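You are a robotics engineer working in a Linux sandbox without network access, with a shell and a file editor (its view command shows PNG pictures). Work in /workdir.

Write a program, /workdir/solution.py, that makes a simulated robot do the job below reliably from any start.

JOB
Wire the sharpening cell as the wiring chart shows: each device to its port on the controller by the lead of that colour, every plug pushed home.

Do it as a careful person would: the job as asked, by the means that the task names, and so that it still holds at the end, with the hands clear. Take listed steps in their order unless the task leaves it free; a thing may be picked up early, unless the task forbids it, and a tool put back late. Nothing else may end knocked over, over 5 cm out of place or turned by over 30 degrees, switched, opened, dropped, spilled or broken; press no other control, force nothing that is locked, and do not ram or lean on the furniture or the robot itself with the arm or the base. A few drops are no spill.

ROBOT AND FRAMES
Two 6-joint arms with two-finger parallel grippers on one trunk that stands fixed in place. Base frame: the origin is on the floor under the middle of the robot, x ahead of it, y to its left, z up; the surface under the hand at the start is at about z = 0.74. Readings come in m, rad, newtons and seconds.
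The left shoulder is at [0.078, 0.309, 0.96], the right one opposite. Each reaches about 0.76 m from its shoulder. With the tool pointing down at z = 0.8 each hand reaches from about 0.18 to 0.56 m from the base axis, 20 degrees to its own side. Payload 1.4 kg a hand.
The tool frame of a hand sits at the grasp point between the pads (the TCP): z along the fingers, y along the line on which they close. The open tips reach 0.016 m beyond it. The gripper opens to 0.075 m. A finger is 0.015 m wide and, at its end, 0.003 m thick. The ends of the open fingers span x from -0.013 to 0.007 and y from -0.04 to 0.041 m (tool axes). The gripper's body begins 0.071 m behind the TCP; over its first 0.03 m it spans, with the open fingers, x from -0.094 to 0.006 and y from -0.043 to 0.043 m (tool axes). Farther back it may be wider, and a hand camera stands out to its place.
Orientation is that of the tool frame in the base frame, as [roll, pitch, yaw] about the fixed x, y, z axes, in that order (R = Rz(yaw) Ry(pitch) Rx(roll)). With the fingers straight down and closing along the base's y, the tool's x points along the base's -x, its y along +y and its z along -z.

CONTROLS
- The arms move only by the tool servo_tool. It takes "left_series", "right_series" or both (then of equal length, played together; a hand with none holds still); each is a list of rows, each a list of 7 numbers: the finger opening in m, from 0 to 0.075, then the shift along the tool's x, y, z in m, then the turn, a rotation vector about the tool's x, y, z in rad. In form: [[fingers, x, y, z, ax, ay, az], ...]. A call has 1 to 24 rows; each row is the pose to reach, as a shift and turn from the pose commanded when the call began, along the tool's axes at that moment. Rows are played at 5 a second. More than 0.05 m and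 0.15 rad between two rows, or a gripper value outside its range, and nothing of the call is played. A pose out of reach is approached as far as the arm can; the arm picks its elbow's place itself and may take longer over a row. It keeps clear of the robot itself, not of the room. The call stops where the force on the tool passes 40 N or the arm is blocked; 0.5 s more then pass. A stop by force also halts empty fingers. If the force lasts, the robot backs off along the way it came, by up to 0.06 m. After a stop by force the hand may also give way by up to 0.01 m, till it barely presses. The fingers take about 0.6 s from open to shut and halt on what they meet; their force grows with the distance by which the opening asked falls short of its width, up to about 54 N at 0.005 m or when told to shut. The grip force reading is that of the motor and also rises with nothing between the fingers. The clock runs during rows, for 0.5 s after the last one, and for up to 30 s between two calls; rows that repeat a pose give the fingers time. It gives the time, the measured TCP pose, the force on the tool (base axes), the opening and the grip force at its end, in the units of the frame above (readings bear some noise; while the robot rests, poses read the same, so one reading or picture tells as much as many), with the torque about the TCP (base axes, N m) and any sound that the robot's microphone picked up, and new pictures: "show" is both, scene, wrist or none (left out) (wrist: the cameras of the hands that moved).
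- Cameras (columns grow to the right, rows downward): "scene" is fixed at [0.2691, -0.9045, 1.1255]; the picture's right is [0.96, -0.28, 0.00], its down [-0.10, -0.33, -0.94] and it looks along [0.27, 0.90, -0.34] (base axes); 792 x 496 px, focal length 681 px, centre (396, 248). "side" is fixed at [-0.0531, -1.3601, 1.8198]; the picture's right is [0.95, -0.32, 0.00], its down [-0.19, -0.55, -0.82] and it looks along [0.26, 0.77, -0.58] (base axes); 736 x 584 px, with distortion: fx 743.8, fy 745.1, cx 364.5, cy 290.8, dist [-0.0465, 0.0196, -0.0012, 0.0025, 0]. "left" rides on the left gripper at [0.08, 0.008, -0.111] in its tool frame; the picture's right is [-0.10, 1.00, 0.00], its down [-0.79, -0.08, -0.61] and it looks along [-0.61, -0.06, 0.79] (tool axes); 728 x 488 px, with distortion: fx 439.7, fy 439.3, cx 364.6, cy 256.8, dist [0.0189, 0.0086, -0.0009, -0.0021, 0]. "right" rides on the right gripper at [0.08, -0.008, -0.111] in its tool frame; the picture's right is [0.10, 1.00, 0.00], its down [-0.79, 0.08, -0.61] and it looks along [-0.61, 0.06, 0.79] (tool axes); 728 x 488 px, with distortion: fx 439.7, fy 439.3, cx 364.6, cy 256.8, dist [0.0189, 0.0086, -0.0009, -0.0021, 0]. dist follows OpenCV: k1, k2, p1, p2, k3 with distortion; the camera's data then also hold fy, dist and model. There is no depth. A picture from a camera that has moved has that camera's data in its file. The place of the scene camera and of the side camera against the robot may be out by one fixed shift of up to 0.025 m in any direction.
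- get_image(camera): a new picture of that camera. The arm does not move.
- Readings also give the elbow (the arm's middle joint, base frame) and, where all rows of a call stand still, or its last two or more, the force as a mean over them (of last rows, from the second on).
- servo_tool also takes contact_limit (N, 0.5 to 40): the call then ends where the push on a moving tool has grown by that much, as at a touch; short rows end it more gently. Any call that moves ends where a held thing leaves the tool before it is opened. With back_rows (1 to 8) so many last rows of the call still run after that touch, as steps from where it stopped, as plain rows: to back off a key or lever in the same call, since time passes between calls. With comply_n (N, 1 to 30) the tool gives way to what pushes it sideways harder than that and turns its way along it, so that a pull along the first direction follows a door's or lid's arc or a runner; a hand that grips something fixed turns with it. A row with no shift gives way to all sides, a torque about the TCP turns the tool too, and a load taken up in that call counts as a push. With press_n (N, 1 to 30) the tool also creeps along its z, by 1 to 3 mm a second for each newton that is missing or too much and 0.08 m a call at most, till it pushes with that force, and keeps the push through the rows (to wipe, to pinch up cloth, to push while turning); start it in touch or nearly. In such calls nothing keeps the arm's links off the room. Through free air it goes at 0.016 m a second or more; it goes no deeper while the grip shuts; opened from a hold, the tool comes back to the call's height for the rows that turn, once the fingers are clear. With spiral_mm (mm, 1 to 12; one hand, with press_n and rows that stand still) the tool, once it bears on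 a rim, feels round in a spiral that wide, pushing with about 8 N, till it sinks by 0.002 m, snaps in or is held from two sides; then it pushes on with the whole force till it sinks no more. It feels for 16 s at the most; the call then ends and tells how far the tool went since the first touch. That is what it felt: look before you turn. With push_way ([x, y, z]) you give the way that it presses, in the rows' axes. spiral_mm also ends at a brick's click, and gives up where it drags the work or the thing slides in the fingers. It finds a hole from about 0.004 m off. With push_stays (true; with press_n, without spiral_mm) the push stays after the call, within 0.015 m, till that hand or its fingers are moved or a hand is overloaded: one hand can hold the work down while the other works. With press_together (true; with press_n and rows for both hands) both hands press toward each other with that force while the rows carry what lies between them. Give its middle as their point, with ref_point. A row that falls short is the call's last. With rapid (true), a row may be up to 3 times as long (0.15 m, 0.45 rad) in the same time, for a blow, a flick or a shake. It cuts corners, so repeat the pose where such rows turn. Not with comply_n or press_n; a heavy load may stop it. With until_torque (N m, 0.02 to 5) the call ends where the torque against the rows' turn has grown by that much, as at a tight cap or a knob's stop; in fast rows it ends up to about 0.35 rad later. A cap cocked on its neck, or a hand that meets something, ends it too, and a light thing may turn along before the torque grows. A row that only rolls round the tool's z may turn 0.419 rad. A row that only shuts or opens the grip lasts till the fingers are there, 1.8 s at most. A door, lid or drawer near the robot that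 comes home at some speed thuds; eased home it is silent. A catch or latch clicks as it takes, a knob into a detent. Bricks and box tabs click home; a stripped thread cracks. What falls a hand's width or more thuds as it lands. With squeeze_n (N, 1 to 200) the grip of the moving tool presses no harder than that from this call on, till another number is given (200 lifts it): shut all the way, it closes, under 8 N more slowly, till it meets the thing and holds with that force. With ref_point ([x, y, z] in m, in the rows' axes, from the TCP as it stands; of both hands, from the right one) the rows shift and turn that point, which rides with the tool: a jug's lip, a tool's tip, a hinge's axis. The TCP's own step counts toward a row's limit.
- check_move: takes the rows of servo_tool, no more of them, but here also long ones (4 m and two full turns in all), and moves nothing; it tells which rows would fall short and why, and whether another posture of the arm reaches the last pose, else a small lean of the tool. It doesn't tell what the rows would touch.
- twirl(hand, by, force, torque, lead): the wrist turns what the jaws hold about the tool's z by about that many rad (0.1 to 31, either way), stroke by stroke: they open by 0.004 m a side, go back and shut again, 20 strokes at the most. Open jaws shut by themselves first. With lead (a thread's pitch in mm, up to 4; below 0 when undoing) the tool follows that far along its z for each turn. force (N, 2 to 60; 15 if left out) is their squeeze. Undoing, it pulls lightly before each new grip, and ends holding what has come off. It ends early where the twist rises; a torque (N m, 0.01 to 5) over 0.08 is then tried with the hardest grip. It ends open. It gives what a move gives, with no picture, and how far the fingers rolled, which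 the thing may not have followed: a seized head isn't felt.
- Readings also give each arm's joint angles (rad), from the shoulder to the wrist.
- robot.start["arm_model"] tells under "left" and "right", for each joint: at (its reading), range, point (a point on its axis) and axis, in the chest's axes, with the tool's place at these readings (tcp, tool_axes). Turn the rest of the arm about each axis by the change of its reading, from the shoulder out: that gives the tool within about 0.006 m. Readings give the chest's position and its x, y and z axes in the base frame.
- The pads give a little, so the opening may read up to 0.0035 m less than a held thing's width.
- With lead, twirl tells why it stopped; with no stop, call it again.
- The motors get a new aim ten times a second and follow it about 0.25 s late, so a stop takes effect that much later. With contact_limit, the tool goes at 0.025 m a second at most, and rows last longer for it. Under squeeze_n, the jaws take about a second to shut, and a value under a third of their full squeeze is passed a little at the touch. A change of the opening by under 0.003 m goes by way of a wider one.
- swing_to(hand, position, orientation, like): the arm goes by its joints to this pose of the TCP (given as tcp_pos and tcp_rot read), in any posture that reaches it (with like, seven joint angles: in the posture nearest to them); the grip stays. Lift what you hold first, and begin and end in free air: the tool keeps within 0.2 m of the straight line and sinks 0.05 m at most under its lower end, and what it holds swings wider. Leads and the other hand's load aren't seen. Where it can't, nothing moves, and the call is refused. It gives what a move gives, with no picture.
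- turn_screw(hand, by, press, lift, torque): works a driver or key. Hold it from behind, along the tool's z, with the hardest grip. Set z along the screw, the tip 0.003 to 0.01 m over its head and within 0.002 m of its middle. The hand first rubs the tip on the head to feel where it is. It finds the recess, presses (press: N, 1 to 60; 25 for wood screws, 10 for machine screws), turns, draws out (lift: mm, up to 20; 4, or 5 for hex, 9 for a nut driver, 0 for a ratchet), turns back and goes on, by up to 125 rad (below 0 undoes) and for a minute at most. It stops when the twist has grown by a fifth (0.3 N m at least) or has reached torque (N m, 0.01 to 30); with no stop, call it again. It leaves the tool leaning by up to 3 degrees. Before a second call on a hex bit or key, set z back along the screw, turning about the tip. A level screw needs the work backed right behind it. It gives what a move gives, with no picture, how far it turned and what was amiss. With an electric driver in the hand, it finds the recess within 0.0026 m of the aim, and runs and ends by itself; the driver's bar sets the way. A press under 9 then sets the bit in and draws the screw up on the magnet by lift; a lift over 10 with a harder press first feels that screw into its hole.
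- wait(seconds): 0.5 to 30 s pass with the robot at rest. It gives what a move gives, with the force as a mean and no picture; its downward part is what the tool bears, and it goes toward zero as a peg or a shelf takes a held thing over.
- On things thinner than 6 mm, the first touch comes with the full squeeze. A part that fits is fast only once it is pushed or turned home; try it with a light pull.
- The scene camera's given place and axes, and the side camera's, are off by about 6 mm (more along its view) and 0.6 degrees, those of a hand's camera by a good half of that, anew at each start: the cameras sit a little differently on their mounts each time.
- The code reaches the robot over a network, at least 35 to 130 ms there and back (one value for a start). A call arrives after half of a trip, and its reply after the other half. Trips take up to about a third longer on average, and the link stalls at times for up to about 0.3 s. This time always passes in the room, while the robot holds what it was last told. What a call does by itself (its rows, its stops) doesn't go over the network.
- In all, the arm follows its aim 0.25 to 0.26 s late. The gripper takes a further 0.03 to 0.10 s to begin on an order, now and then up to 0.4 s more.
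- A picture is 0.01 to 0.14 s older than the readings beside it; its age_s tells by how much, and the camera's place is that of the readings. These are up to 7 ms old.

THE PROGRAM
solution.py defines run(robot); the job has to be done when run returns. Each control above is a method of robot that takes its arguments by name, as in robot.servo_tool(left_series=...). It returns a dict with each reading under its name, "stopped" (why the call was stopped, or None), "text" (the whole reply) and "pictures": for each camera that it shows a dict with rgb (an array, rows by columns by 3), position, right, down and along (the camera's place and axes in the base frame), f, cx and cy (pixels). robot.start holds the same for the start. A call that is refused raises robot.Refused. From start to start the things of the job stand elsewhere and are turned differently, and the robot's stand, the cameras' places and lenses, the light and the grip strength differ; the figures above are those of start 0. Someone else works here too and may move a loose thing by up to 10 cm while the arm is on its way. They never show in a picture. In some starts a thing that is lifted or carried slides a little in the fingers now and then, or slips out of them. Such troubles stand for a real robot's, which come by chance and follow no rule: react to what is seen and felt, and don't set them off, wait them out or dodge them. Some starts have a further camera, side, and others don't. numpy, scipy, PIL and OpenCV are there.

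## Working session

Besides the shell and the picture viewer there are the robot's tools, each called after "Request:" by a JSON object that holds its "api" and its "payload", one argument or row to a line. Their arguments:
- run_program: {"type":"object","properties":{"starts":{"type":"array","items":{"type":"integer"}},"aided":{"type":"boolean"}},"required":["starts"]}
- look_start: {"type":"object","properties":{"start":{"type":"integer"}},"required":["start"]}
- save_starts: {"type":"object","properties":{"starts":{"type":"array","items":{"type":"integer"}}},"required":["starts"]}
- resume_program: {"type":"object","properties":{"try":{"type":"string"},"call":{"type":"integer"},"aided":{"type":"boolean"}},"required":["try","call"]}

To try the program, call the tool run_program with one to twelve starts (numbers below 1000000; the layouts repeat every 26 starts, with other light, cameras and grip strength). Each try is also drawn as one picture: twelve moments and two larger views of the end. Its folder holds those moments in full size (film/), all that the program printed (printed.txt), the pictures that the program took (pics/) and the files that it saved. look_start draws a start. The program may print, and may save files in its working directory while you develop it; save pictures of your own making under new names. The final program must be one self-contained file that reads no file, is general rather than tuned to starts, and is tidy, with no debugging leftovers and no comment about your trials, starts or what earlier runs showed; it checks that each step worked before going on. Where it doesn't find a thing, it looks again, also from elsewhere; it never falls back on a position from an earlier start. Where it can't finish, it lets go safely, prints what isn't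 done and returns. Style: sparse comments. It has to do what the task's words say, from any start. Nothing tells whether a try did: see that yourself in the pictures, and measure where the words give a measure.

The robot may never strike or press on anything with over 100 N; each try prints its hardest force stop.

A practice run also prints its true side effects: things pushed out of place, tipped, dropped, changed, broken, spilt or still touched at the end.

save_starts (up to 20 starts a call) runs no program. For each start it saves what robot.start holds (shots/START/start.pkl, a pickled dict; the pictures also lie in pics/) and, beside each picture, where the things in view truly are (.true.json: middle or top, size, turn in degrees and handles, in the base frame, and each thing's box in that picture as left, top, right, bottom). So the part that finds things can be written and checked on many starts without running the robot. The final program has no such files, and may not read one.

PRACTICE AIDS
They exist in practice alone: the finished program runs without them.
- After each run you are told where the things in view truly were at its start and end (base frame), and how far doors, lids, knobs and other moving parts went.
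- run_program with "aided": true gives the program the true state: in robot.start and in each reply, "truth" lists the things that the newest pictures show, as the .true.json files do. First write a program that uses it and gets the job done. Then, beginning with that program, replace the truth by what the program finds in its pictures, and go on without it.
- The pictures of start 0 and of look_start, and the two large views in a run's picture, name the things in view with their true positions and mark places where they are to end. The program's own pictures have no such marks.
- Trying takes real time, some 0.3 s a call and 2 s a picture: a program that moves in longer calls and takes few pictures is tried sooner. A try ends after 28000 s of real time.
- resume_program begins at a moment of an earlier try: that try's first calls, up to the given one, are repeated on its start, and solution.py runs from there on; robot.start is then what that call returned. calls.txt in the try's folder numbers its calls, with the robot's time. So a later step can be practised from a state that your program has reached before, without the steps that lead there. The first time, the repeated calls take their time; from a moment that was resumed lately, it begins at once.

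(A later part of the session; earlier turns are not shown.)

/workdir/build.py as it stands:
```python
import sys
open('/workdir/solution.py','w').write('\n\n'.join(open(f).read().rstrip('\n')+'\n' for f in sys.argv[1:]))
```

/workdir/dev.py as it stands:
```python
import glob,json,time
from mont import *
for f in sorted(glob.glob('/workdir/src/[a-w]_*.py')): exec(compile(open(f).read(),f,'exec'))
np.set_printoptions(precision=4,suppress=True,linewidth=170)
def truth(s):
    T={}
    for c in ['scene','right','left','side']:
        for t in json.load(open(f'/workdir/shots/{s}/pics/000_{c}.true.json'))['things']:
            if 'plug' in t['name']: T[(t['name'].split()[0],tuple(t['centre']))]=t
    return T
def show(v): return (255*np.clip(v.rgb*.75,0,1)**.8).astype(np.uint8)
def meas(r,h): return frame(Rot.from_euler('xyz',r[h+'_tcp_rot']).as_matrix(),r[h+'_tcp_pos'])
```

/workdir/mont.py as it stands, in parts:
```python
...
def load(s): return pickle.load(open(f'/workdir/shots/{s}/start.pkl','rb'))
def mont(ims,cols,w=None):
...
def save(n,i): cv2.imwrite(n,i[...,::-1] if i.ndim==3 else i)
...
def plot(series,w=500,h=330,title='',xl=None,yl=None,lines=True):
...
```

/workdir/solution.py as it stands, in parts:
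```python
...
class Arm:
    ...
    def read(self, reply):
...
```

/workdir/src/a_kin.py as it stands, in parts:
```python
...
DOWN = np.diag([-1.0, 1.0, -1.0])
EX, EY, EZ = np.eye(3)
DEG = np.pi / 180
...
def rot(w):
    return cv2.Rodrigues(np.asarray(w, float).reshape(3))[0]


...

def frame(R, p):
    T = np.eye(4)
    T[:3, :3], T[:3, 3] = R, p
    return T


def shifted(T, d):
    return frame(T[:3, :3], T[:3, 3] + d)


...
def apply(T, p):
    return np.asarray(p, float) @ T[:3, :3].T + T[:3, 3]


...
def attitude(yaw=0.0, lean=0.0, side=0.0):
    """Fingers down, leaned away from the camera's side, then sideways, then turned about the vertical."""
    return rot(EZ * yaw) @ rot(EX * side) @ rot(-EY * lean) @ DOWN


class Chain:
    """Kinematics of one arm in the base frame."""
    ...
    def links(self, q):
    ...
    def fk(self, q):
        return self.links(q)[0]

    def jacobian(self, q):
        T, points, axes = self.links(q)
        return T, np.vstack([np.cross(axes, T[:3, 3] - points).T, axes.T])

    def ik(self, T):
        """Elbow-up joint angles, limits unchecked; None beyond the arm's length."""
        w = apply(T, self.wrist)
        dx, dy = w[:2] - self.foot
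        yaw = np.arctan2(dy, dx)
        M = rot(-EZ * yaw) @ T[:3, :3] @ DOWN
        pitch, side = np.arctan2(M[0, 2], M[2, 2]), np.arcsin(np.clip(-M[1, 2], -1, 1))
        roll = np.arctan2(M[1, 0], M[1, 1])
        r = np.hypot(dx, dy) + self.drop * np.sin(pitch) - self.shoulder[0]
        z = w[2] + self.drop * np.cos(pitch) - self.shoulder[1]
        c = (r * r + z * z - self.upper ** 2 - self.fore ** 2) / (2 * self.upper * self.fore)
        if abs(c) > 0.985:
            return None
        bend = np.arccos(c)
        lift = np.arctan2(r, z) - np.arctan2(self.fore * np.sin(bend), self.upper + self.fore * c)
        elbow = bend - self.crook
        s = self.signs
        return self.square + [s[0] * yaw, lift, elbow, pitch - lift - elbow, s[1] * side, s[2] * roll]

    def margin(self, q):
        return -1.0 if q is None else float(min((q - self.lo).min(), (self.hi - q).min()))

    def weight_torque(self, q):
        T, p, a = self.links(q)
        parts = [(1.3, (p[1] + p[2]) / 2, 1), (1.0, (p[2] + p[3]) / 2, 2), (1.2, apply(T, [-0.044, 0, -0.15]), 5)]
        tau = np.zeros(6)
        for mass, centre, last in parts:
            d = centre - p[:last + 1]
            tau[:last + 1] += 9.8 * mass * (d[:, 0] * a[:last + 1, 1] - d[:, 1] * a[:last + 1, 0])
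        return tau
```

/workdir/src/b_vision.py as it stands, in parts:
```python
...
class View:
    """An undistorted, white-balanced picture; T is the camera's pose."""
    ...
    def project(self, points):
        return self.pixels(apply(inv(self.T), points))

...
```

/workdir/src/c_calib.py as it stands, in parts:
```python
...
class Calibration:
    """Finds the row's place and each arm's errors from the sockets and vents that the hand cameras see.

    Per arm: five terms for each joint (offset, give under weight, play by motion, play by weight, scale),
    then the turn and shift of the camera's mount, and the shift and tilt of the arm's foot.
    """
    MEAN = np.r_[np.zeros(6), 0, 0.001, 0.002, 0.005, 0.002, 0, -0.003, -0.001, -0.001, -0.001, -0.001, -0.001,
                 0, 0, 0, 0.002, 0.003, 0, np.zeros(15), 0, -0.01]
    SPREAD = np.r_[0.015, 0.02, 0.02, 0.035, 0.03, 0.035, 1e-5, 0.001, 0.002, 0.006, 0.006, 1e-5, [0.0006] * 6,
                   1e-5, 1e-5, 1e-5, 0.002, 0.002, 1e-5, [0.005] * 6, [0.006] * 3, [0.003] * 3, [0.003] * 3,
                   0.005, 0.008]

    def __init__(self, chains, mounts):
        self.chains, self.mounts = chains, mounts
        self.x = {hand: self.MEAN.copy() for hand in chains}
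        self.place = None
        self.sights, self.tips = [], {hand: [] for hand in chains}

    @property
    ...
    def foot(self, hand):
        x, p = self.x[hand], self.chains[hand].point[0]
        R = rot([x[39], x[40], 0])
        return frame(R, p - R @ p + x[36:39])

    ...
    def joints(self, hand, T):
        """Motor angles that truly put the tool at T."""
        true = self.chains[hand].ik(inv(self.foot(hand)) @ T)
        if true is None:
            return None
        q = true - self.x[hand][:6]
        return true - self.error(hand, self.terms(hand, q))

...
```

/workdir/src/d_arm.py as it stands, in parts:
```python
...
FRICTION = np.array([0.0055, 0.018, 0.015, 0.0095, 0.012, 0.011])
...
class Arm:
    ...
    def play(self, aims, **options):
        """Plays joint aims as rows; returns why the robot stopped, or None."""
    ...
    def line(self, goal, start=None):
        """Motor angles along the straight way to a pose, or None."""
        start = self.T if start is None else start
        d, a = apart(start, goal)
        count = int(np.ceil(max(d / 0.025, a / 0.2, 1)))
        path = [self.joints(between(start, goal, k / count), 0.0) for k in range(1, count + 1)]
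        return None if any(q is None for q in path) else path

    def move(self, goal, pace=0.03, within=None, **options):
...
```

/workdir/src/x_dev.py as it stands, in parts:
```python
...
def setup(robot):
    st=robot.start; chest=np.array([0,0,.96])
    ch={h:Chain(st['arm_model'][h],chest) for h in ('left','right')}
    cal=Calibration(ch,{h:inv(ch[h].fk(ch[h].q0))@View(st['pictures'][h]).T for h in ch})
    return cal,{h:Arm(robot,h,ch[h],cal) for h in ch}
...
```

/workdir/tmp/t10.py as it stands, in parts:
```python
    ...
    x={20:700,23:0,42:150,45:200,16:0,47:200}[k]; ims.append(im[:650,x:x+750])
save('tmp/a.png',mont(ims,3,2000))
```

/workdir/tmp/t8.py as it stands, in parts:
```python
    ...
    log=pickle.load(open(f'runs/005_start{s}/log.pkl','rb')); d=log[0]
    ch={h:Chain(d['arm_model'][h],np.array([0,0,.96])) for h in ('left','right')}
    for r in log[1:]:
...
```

```bash
cd /workdir && cat > tmp/t11.py <<'E'
from dev import *
st=load(0); ch=Chain(st['arm_model']['right'],np.array([0,0,.96]))
L=pickle.load(open('runs/013_start0/log.pkl','rb'))
X=[];Y=[]
for q,a,F,M,Fc,s in L:
    T,J=ch.jacobian(q); X.append(a-q); Y.append(-J[:3].T@F)
    if len(X)%3==0: print(Fc.round(1),F,M,T[:3,3].round(4))
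X=np.array(X);Y=np.array(Y)
save('tmp/a.png',mont([plot([(X[k*14:k*14+14,j],Y[k*14:k*14+14,j]) for k in range(3)],lines=False,title=f'j{j} {np.polyfit(X[:,j],Y[:,j],1).round(2)}',w=420,h=300) for j in range(6)],3))
C=pickle.load(open('runs/013_start0/check.pkl','rb'))
import collections,re
print(collections.Counter(re.sub(r'[-\d.]+','#',t)[:330] for _,t in C).most_common(6))
E
python3 tmp/t11.py
```

```text
[  2.6   1.9 -14.5] [-0.96 -1.11 11.12] [0.04 0.05 0.02] [ 0.4712 -0.3287  0.7545]
[ -1.5  -1.1 -14.5] [ 1.49  0.75 13.61] [ 0.01  0.01 -0.03] [ 0.4705 -0.3319  0.7545]
[  1.8   0.2 -20. ] [ 1.61 -0.07 16.39] [ 0.04  0.12 -0.02] [ 0.4708 -0.3297  0.7541]
[  1.1   0.4 -11.7] [ 0.01 -0.54  9.68] [-0.02  0.02 -0.01] [ 0.4712 -0.3298  0.755 ]
[  2.7   1.6 -12.7] [-0.58 -0.68 12.84] [-0.04  0.1   0.03] [ 0.5174 -0.118   0.7549]
[-2.4 -0.  -8.7] [-0.96 -0.83 12.31] [-0.01  0.01  0.  ] [ 0.5168 -0.1172  0.755 ]
[-0.9 -2.3 -9.1] [-0.92  1.74 10.7 ] [-0.05  0.03 -0.06] [ 0.5181 -0.1207  0.7551]
[ -4.4   0.1 -19.1] [-1.29 -1.88 22.96] [-0.05  0.03 -0.03] [ 0.5147 -0.1175  0.7529]
[ -1.3   1.9 -17.1] [-3.02 -3.   19.29] [-0.03 -0.02  0.04] [ 0.5159 -0.1167  0.7539]
[  1.3   1.2 -16.7] [-0.57 -0.61 16.62] [ 0.02  0.02 -0.04] [ 0.4207 -0.479   0.7549]
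[  0.5   2.1 -18.7] [-0.19 -1.68 19.45] [ 0.05  0.02 -0.02] [ 0.4204 -0.4785  0.7545]
[ -2.1   1.7 -19.2] [ 0.83 -0.73 20.82] [ 0.06  0.05 -0.02] [ 0.4195 -0.4792  0.7543]
[ -0.2   0.4 -19.1] [ 0.2  -0.42 18.62] [-0.02  0.04 -0.03] [ 0.4197 -0.4797  0.7545]
[  1.7   0.2 -10.9] [-1.37  0.29 11.3 ] [ 0.   -0.02 -0.04] [ 0.421  -0.4796  0.7556]
[('every row is in reach', 141), ("right hand would fall short: row # (row #: the arm would meet the robot's body; short by # m and # rad; no clear posture reaches the last pose from here; it does with the tool turned by [#, #, #] rad about the base axes)", 9)]
```

View /workdir/tmp/a.png

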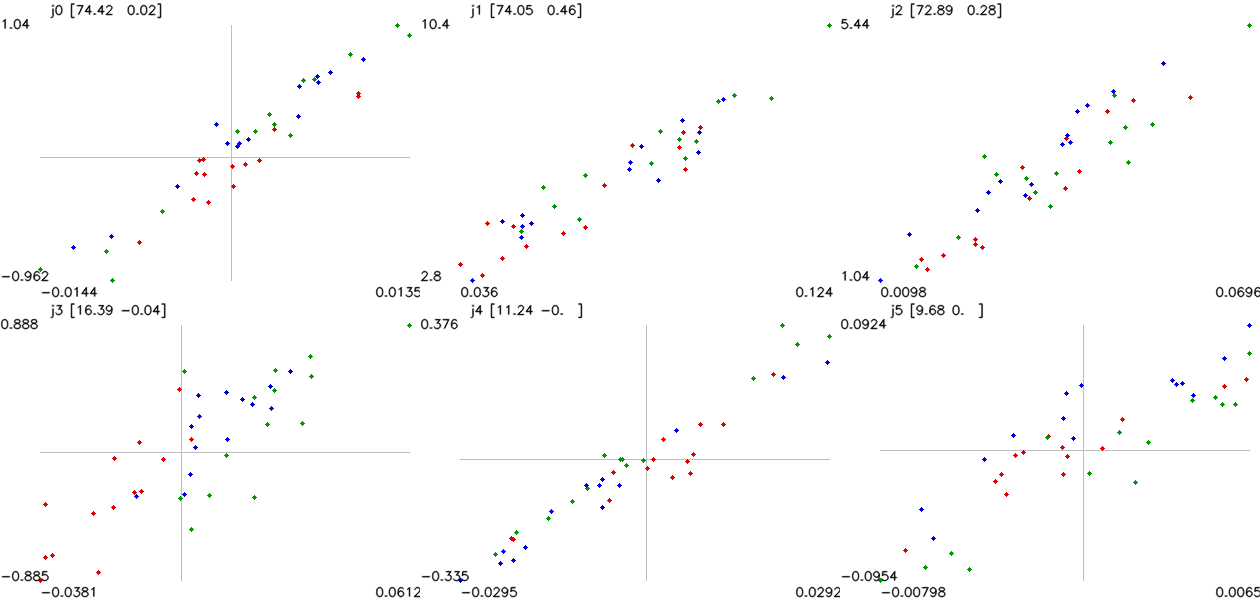

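```bash
cd /workdir
cat > tmp/t12.py <<'E'
from dev import *
st=load(0); ch=Chain(st['arm_model']['right'],np.array([0,0,.96]))
C=pickle.load(open('runs/013_start0/check.pkl','rb'))
R=[]
for T,t in C:
    q=ch.ik(T); _,p,a=ch.links(q); cam=apply(T,[.08,-.008,-.111]); R.append((cam[0],cam,T[:3,3],p[3],q,'body' in t,t[75:105]))
for r in sorted(R,key=lambda r:r[0]):
    if r[5] or r[0]<.155: print(r[5],r[1].round(3),r[2].round(3),r[3].round(3),r[4].round(2),r[6] if r[5] else '')
E
python3 tmp/t12.py; cat > tmp/t13.py <<'E'
from dev import *
sys.path.insert(0,'tmp'); from t9 import wire
ims=[]
for s,row,cs in ((0,(.3,-.08),('scene','side')),(2,(.4,.02),('scene','side'))):
  for c in cs:
    st=load(s)
    if c not in st['pictures']: continue
    v=View(st['pictures'][c]); im=show(v)
    wire(im,v,(-.12,-.42,.80),(.13,.42,.86),(0,0))
    C=np.array([[x,y,z] for y in (-.223,.197) for x,z in ((.345,.745),(.365,.765),(.535,1.035),(.535,.74))])+[*row,0]
    U=v.project(C).round().astype(int).tolist()
    for a in range(4):
        for p,q in ((a,(a+1)%4),(4+a,4+(a+1)%4),(a,a+4)): cv2.line(im,tuple(U[p]),tuple(U[q]),(0,255,255),1)
    ims.append(im)
save('tmp/a.png',mont(ims,2))
E
python3 tmp/t13.py; grep -h -o '"name": "wiring chart".\{300\}' shots/*/pics/*.true.json | sort | uniq | head -5
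```

```text
True [ 0.122 -0.194  0.848] [ 0.258 -0.187  0.83 ] [ 0.138 -0.218  1.036] [ 0.81 -0.35  2.91 -0.04  2.12  0.64] ody; short by 0.016 m and 0.12
False [ 0.126 -0.034  0.942] [ 0.257 -0.065  0.916] [ 0.183 -0.02   1.139] [1.16 0.18 1.96 1.01 2.34 1.35] 
False [ 0.128 -0.132  0.895] [ 0.264 -0.113  0.898] [ 0.125 -0.207  1.073] [ 0.96 -0.52  2.81 -0.02  2.11  0.77] 
False [ 0.133 -0.247  0.957] [ 0.262 -0.285  0.928] [ 0.176 -0.229  1.141] [ 0.55 -0.52  2.53  0.76  2.29  0.55] 
False [ 0.135 -0.257  0.913] [ 0.267 -0.294  0.904] [ 0.152 -0.24   1.099] [ 0.58 -0.6   2.73  0.5   2.4   0.5 ] 
False [0.136 0.025 0.91 ] [0.254 0.081 0.869] [0.179 0.04  1.095] [1.23 0.43 1.8  0.48 2.08 0.68] 
False [ 0.136 -0.181  0.895] [ 0.251 -0.227  0.837] [ 0.156 -0.267  1.06 ] [ 0.33 -0.54  2.88  0.27  1.75  0.98] 
True [ 0.137 -0.196  0.836] [ 0.257 -0.133  0.813] [ 0.141 -0.183  1.017] [ 0.97 -0.09  2.86 -0.29  2.06  0.26] ody; short by 0.025 m and 0.15
False [ 0.138 -0.305  0.905] [ 0.267 -0.266  0.878] [ 0.139 -0.291  1.085] [ 0.12 -0.77  2.84  0.33  1.49 -0.09] 
True [ 0.143 -0.216  0.851] [ 0.26  -0.208  0.78 ] [ 0.212 -0.225  1.019] [0.46 0.01 2.75 0.01 1.73 0.46] ody; short by 0.019 m and 0.07
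False [0.144 0.132 0.93 ] [0.268 0.085 0.894] [0.196 0.094 1.124] [1.24 0.61 1.42 1.09 2.25 1.74] 
False [ 0.155 -0.34   0.926] [ 0.278 -0.28   0.927] [ 0.142 -0.329  1.113] [-0.34 -0.76  2.72  0.45  0.89 -0.37] 
True [ 0.161 -0.048  0.818] [ 0.29  -0.079  0.782] [ 0.211 -0.078  1.011] [0.97 0.35 2.36 0.18 2.21 1.2 ] ody; short by 0.035 m and 0.26
True [ 0.174 -0.414  0.865] [ 0.282 -0.331  0.847] [ 0.228 -0.414  1.06 ] [-0.6  -0.03  2.55  0.52  0.74 -0.95] ody; short by 0.005 m and 0.01
True [0.176 0.116 0.81 ] [0.294 0.047 0.795] [0.218 0.107 1.012] [1.2  0.84 1.48 1.01 2.38 1.89] ody; short by 0.071 m and 0.40
True [ 0.181 -0.362  0.826] [ 0.293 -0.286  0.807] [ 0.17  -0.322  1.012] [-0.19 -0.19  2.97 -0.3   1.07 -0.56] ody; short by 0.028 m and 0.12
True [ 0.186 -0.266  0.843] [ 0.305 -0.32   0.8  ] [ 0.194 -0.312  1.018] [-0.09 -0.13  2.88 -0.24  1.69  0.5 ] ody; short by 0.03 m and 0.175
True [ 0.189 -0.01   0.841] [ 0.301 -0.084  0.814] [ 0.256 -0.006  1.036] [0.98 0.52 1.93 0.87 2.32 1.61] ody; short by 0.011 m and 0.14
```

View /workdir/tmp/a.png

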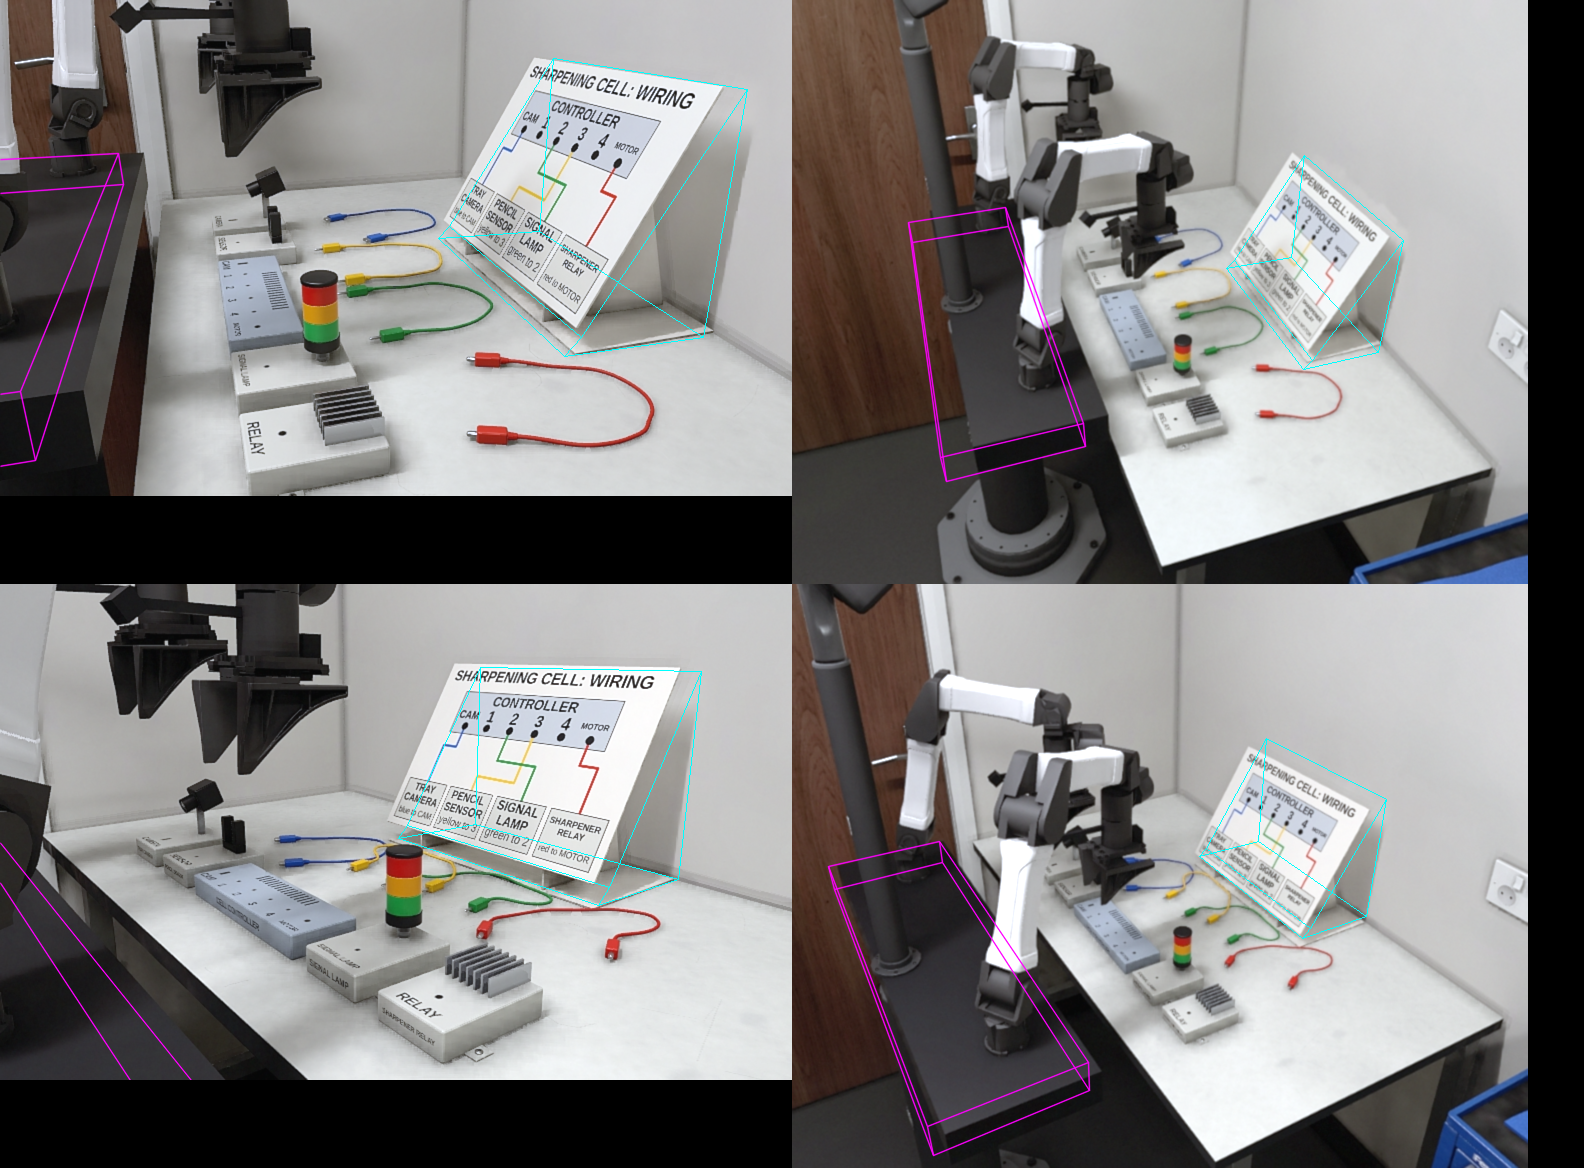

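```bash
cd /workdir
cat > src/y_exp6.py <<'E'
def run(robot):
    cal,arms=setup(robot); A=arms['right']; LOG=[]
    A.move(frame(attitude(20*DEG,25*DEG),[.38,-.12,.88]))
    q0=A.q.copy(); amp=FRICTION*1.2+.008
    for u in np.r_[np.linspace(0,1,10),np.linspace(1,-1,20),np.linspace(-1,1,20),np.linspace(1,-1,8),np.linspace(-1,1,8),np.linspace(1,-1,4),np.linspace(-1,1,4),-1,1,-1,1]:
        A.play([q0+u*amp]*2); LOG.append((A.aim_q-q0,A.q-q0))
    pickle.dump(LOG,open('log.pkl','wb'))
E
python3 build.py src/[a-d]_*.py src/x_dev.py src/y_exp6.py
```

```text
(no output)
```

Request:
{"api": "run_program", "payload": {
  "starts": [0,1]
}}

```text
start 0: the program crashed; ended at 79 s after 76 calls; force stops 0; side effects: none; picture: runs/014_start0/film.png
truly, at the start (base frame, m): blue lead middle [0.611, 0.245, 0.742]; blue plug middle [0.493, 0.282, 0.745], turned -73.0 degrees; blue plug middle [0.534, 0.148, 0.745], turned -73.0 degrees; yellow lead middle [0.556, 0.051, 0.743]; yellow plug middle [0.448, 0.116, 0.746], turned -87.0 degrees; yellow plug middle [0.455, -0.023, 0.746], turned -87.0 degrees; green lead middle [0.557, -0.129, 0.743]; green plug middle [0.448, -0.066, 0.746], turned -86.0 degrees; green plug middle [0.457, -0.206, 0.746], turned -86.0 degrees; red lead middle [0.613, -0.397, 0.743]; red plug middle [0.544, -0.294, 0.746], turned -112.0 degrees; red plug middle [0.492, -0.424, 0.746], turned -112.0 degrees; door lever middle [0.039, 0.572, 1.021], turned to -0.0 degrees (shut 0.0, open 40.0)
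truly, at the end (base frame, m): blue lead middle [0.611, 0.245, 0.742]; blue plug middle [0.493, 0.282, 0.745], turned -73.0 degrees; blue plug middle [0.534, 0.148, 0.745], turned -73.0 degrees; yellow lead middle [0.556, 0.051, 0.743]; yellow plug middle [0.448, 0.116, 0.746], turned -87.0 degrees; yellow plug middle [0.455, -0.023, 0.746], turned -87.0 degrees; green lead middle [0.557, -0.129, 0.743]; green plug middle [0.448, -0.066, 0.746], turned -86.0 degrees; green plug middle [0.457, -0.206, 0.746], turned -86.0 degrees; red lead middle [0.613, -0.397, 0.743]; red plug middle [0.544, -0.294, 0.746], turned -112.0 degrees; red plug middle [0.492, -0.424, 0.746], turned -112.0 degrees; door lever middle [0.039, 0.572, 1.021], turned to -0.0 degrees (shut 0.0, open 40.0); wiring chart middle [0.741, -0.093, 0.888], turned -90.0 degrees
truly, parts that move: door lever turns from 0 (shut) to 40 (open) degrees: -0 at the start, -0 to -0 on the way, -0 at the end
Traceback (most recent call last):
  File "solution.py", line 735, in run
    A.play([q0+u*amp]*2); LOG.append((A.aim_q-q0,A.q-q0))
    ~~~~~~^^^^^^^^^^^^^^
  File "solution.py", line 592, in play
    reply = self.robot.servo_tool(**{self.hand + '_series': [[float(v) for v in row] for row in rows]},
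Refused: row 1 steps farther than a row can; nothing moved

start 1: the program crashed; ended at 77 s after 76 calls; force stops 0; side effects: none; picture: runs/014_start1/film.png
truly, at the start (base frame, m): blue lead middle [0.682, 0.117, 0.743]; blue plug middle [0.593, 0.228, 0.745], turned -115.0 degrees; blue plug middle [0.588, 0.09, 0.746], turned -126.0 degrees; yellow lead middle [0.647, -0.003, 0.744]; yellow plug middle [0.525, 0.009, 0.746], turned -66.0 degrees; yellow plug middle [0.58, -0.111, 0.746], turned -60.0 degrees; green lead middle [0.71, -0.16, 0.744]; green plug middle [0.66, -0.027, 0.746], turned -124.0 degrees; green plug middle [0.599, -0.166, 0.746], turned -117.0 degrees; red lead middle [0.664, -0.338, 0.743]; red plug middle [0.557, -0.276, 0.746], turned -86.0 degrees; red plug middle [0.567, -0.416, 0.746], turned -86.0 degrees
truly, at the end (base frame, m): blue lead middle [0.682, 0.117, 0.743]; blue plug middle [0.593, 0.228, 0.745], turned -115.0 degrees; blue plug middle [0.588, 0.09, 0.746], turned -126.0 degrees; yellow lead middle [0.647, -0.003, 0.744]; yellow plug middle [0.525, 0.009, 0.746], turned -66.0 degrees; yellow plug middle [0.58, -0.111, 0.746], turned -60.0 degrees; green lead middle [0.71, -0.16, 0.744]; green plug middle [0.66, -0.027, 0.746], turned -124.0 degrees; green plug middle [0.599, -0.166, 0.746], turned -117.0 degrees; red lead middle [0.664, -0.338, 0.743]; red plug middle [0.557, -0.276, 0.746], turned -86.0 degrees; red plug middle [0.567, -0.416, 0.746], turned -86.0 degrees
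Traceback (most recent call last):
  File "solution.py", line 735, in run
    A.play([q0+u*amp]*2); LOG.append((A.aim_q-q0,A.q-q0))
    ~~~~~~^^^^^^^^^^^^^^
  File "solution.py", line 592, in play
    reply = self.robot.servo_tool(**{self.hand + '_series': [[float(v) for v in row] for row in rows]},
Refused: row 1 steps farther than a row can; nothing moved
```

```bash
cd /workdir && cat > tmp/t14.py <<'E'
from dev import *
ims=[]
for s in (0,1):
    L=np.array(pickle.load(open(f'runs/014_start{s}/log.pkl','rb')))*1e3
    ims+=[plot([(L[a:b,0,j],L[a:b,1,j]) for a,b in ((0,50),(49,66),(65,78))],title=f's{s} j{j}',w=480,h=330) for j in range(6)]
save('tmp/a.png',mont(ims,3))
E
python3 tmp/t14.py
```

```text
Traceback (most recent call last):
  File "/workdir/tmp/t14.py", line 4, in <module>
    L=np.array(pickle.load(open(f'runs/014_start{s}/log.pkl','rb')))*1e3
                           ~~~~^^^^^^^^^^^^^^^^^^^^^^^^^^^^^^^^^^^
FileNotFoundError: [Errno 2] No such file or directory: 'runs/014_start0/log.pkl'
```

View /workdir/tmp/a.png

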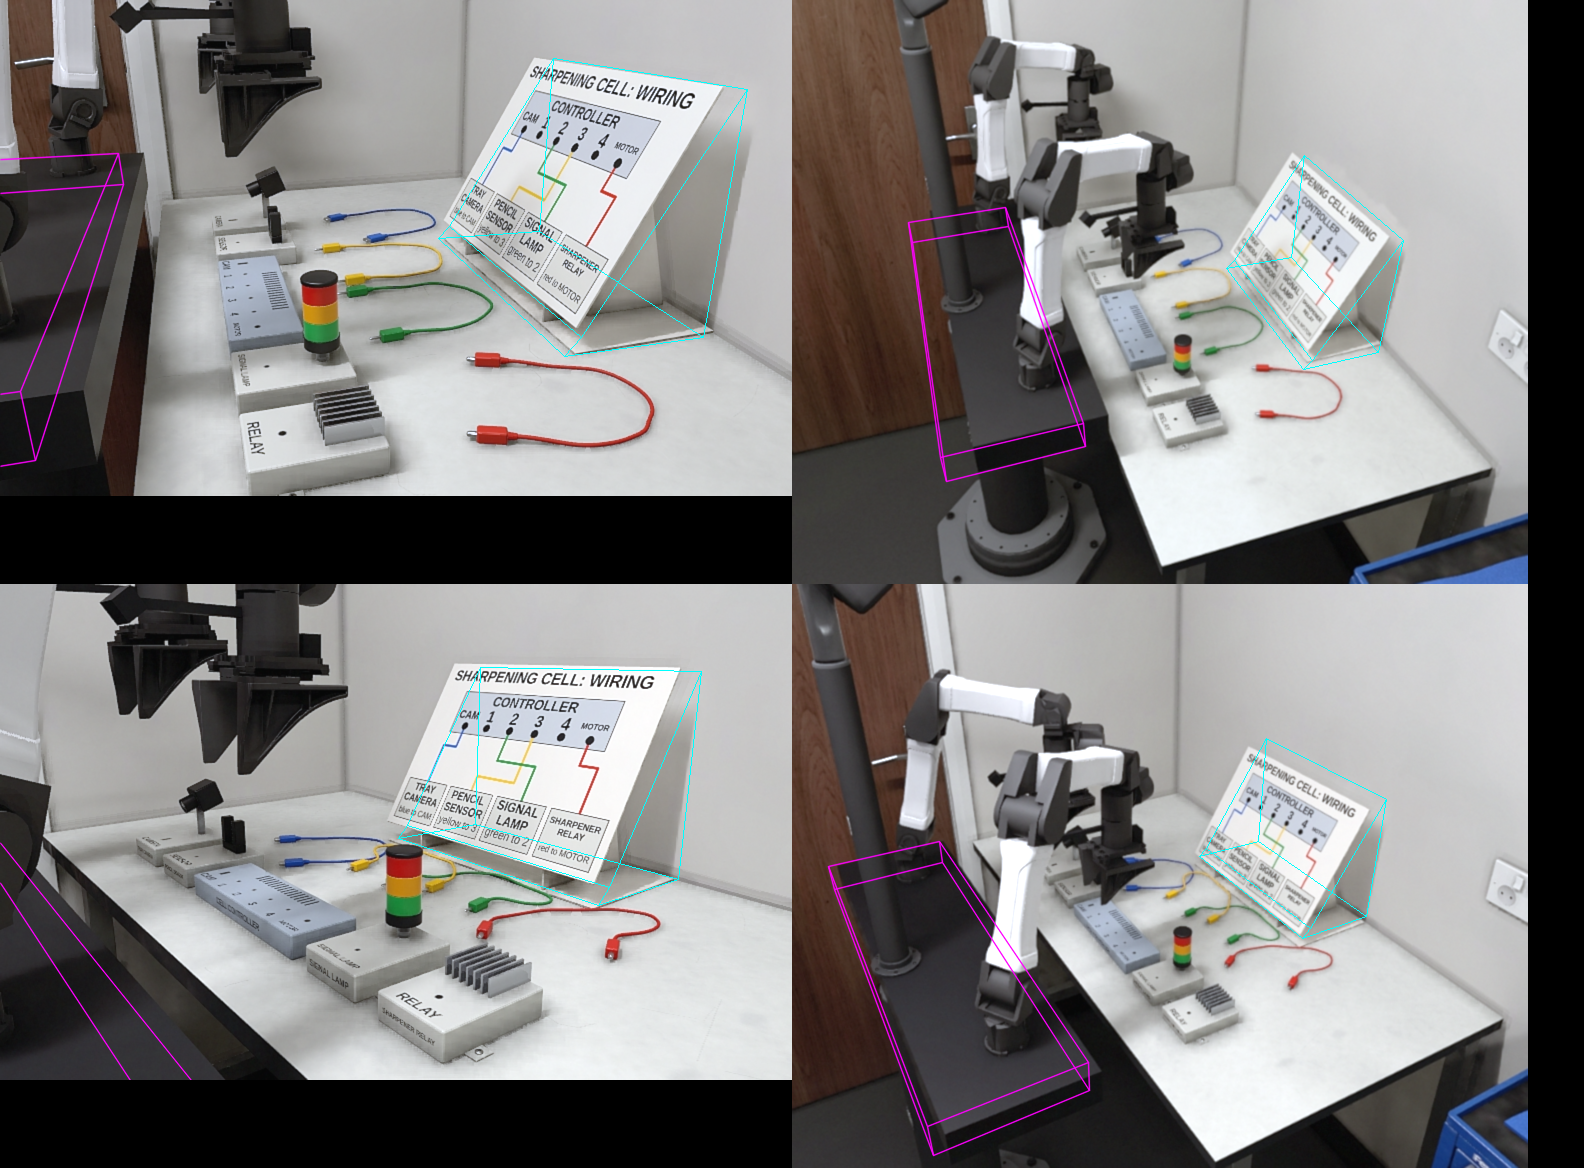

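```bash
cd /workdir && sed -i 's/A.play(\[q0+u\*amp\]\*2)/A.play(A.steps(A.aim_q,q0+u*amp,.045)+[q0+u*amp])/' src/y_exp6.py && python3 build.py src/[a-d]_*.py src/x_dev.py src/y_exp6.py; sed -i 's/014_/015_/; s/for s in (0,1)/for s in (1,)/' tmp/t14.py
```

```text
(no output)
```

Request:
{"api": "run_program", "payload": {
  "starts": [1]
}}

```text
start 1: the program ran to its end; ended at 82 s after 79 calls; force stops 0; side effects: none; picture: runs/015_start1/film.png
truly, at the start (base frame, m): blue lead middle [0.682, 0.117, 0.743]; blue plug middle [0.593, 0.228, 0.745], turned -115.0 degrees; blue plug middle [0.588, 0.09, 0.746], turned -126.0 degrees; yellow lead middle [0.647, -0.003, 0.744]; yellow plug middle [0.525, 0.009, 0.746], turned -66.0 degrees; yellow plug middle [0.58, -0.111, 0.746], turned -60.0 degrees; green lead middle [0.71, -0.16, 0.744]; green plug middle [0.66, -0.027, 0.746], turned -124.0 degrees; green plug middle [0.599, -0.166, 0.746], turned -117.0 degrees; red lead middle [0.664, -0.338, 0.743]; red plug middle [0.557, -0.276, 0.746], turned -86.0 degrees; red plug middle [0.567, -0.416, 0.746], turned -86.0 degrees
truly, at the end (base frame, m): blue lead middle [0.682, 0.117, 0.743]; blue plug middle [0.593, 0.228, 0.745], turned -115.0 degrees; blue plug middle [0.588, 0.09, 0.746], turned -126.0 degrees; yellow lead middle [0.647, -0.003, 0.744]; yellow plug middle [0.525, 0.009, 0.746], turned -66.0 degrees; yellow plug middle [0.58, -0.111, 0.746], turned -60.0 degrees; green lead middle [0.71, -0.16, 0.744]; green plug middle [0.66, -0.027, 0.746], turned -124.0 degrees; green plug middle [0.599, -0.166, 0.746], turned -117.0 degrees; red lead middle [0.664, -0.338, 0.743]; red plug middle [0.557,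 -0.276, 0.746], turned -86.0 degrees; red plug middle [0.567, -0.416, 0.746], turned -86.0 degrees
```

```bash
cd /workdir && python3 tmp/t14.py
```

```text
(no output)
```

View /workdir/tmp/a.png

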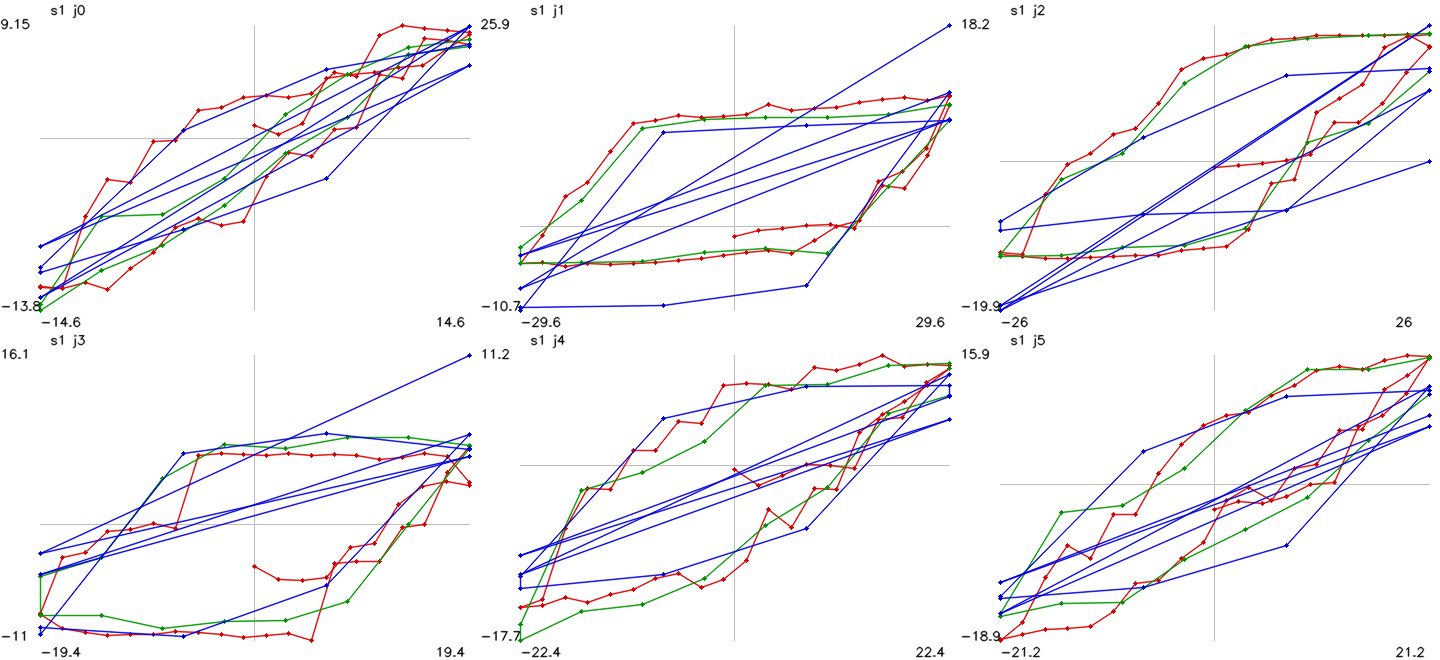

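```bash
cd /workdir
python3 - <<'E'
s=open('src/a_kin.py').read()
s=s.replace('''def frame(R, p):
    T = np.eye(4)
    T[:3, :3], T[:3, 3] = R, p
    return T


def shifted(T, d):
    return frame(T[:3, :3], T[:3, 3] + d)
''','''def turns(axis, angles):
    angles = np.asarray(angles, float)
    return Rot.from_rotvec(np.outer(angles.ravel(), axis)).as_matrix().reshape(angles.shape + (3, 3))


def frame(R, p):
    R, p = np.asarray(R), np.asarray(p)
    T = np.zeros(np.broadcast_shapes(R.shape[:-2], p.shape[:-1]) + (4, 4))
    T[..., :3, :3], T[..., :3, 3], T[..., 3, 3] = R, p, 1
    return T


def shifted(T, d):
    return frame(T[..., :3, :3], T[..., :3, 3] + d)


def backed(T, distance):
    return shifted(T, -distance * T[..., :3, 2])
''').replace('''    return np.asarray(p, float) @ T[:3, :3].T + T[:3, 3]
''','''    p = np.asarray(p, float)
    return p @ np.swapaxes(T[..., :3, :3], -1, -2) + (T[..., None, :3, 3] if p.ndim > 1 else T[..., :3, 3])
''').replace('''    return rot(EZ * yaw) @ rot(EX * side) @ rot(-EY * lean) @ DOWN''','''    return turns(EZ, yaw) @ turns(EX, side) @ turns(-EY, lean) @ DOWN''')
a=s.index('    def ik(self'); b=s.index('    def weight_torque')
s=s[:a]+'''    def ik(self, T):
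        """Elbow-up joint angles for one pose or many, limits unchecked; NaN beyond the arm's length."""
        w = apply(T, self.wrist)
        dx, dy = w[..., 0] - self.foot[0], w[..., 1] - self.foot[1]
        yaw = np.arctan2(dy, dx)
        M = turns(-EZ, yaw) @ T[..., :3, :3] @ DOWN
        pitch, side = np.arctan2(M[..., 0, 2], M[..., 2, 2]), np.arcsin(np.clip(-M[..., 1, 2], -1, 1))
        roll = np.arctan2(M[..., 1, 0], M[..., 1, 1])
        r = np.hypot(dx, dy) + self.drop * np.sin(pitch) - self.shoulder[0]
        z = w[..., 2] + self.drop * np.cos(pitch) - self.shoulder[1]
        c = (r * r + z * z - self.upper ** 2 - self.fore ** 2) / (2 * self.upper * self.fore)
        bend = np.arccos(np.where(np.abs(c) < 0.975, c, np.nan))
        lift = np.arctan2(r, z) - np.arctan2(self.fore * np.sin(bend), self.upper + self.fore * c)
        elbow = bend - self.crook
        s = self.signs
        return self.square + np.stack([s[0] * yaw, lift, elbow, pitch - lift - elbow, s[1] * side, s[2] * roll], -1)

    def skeleton(self, q):
        """For many postures: the tool's pose, and the places of the elbow and the two wrist joints."""
        yaw, lift, elbow, pitch, side, roll = (q - self.square).T
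        yaw, side, roll, pitch = yaw * self.signs[0], side * self.signs[1], roll * self.signs[2], pitch + lift + elbow
        angles = np.c_[lift, lift + elbow + self.crook, pitch]
        lengths = [self.upper, self.fore, -self.drop]
        r = self.shoulder[0] + np.cumsum(np.sin(angles) * lengths, 1)
        z = self.shoulder[1] + np.cumsum(np.cos(angles) * lengths, 1)
        points = np.stack([self.foot[0] + r * np.cos(yaw)[:, None], self.foot[1] + r * np.sin(yaw)[:, None], z], -1)
        R = turns(EZ, yaw) @ turns(EY, pitch) @ turns(EX, side) @ turns(EZ, roll) @ DOWN
        return frame(R, points[:, 2] - R @ self.wrist), points

    def margin(self, q):
        return np.nan_to_num(np.minimum(q - self.lo, self.hi - q).min(-1), nan=-1.0)

'''+s[b:]
open('src/a_kin.py','w').write(s)
s=open('src/c_calib.py').read()
s=s.replace('''        if true is None:
            return None
''','''        if np.isnan(true).any():
            return true
''').replace('np.zeros(15), 0, -0.01]','np.zeros(17)]').replace('''[0.003] * 3, [0.003] * 3,
                   0.005, 0.008]''','''[0.003] * 3,
                   0.008, 0.004, 0.003, 0.003, 0.002]''')
open('src/c_calib.py','w').write(s)
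E
cat > build.py <<'E'
import sys,glob,re
final='--final' in sys.argv
files=[a for a in sys.argv[1:] if a[0]!='-']
files=sorted(glob.glob('/workdir/src/[a-w]_*.py'))+([] if final else ['/workdir/src/x_dev.py'])+files
s='\n\n'.join(open(f).read().rstrip('\n')+'\n' for f in files)
if final: s=''.join(l for l in s.splitlines(True) if not l.rstrip().endswith('#D'))
open('/workdir/solution.py','w').write(s)
E
cat > tmp/t15.py <<'E'
from dev import *
st=load(0)
for h in ('left','right'):
    c=Chain(st['arm_model'][h],np.array([0,0,.96])); q=np.random.default_rng(0).uniform(c.lo*.3+c.square*.7,c.hi*.5+c.square*.5,(50,6))
    T,p=c.skeleton(q); F=np.array([c.fk(k) for k in q]); print(np.abs(T-F).max(), np.nanmedian(np.abs(c.ik(F)-q).max(1)), c.links(q[0])[1][2:5]-p[0])
sys.path.insert(0,'tmp'); from t9 import wire
P,V=pickle.load(open('tmp/V.pkl','rb')); ims=[]
O=[((.046,.305,.812),(.082,.335,.852)),((.031,.310,.808),(.05,.33,.835)),((.056,.315,.77),(.066,.325,.82))]
for k in (20,23,2,1,36,37):
    v=View.__new__(View); v.__dict__.update(V[k]); im=cv2.resize(v.im,None,fx=3,fy=3,interpolation=cv2.INTER_CUBIC)
    for b in O: wire(im,v,*b,P,k=3)
    u=v.project([P[0]+.055,P[1]+.32,.82])*3; ims.append(cv2.getRectSubPix(im,(450,450),(float(u[0]),float(u[1]))))
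save('tmp/a.png',mont(ims,3))
E
python3 tmp/t15.py
```

```text
0.00011247407049005953 0.00023918243764309288 [[-0.0001  0.     -0.    ]
 [-0.0001 -0.     -0.    ]
 [ 0.0055 -0.0045  0.0388]]
0.00010410691378021086 0.00013406236836677188 [[-0.0001  0.     -0.    ]
 [-0.0001  0.     -0.    ]
 [ 0.0056  0.0045  0.0388]]
```

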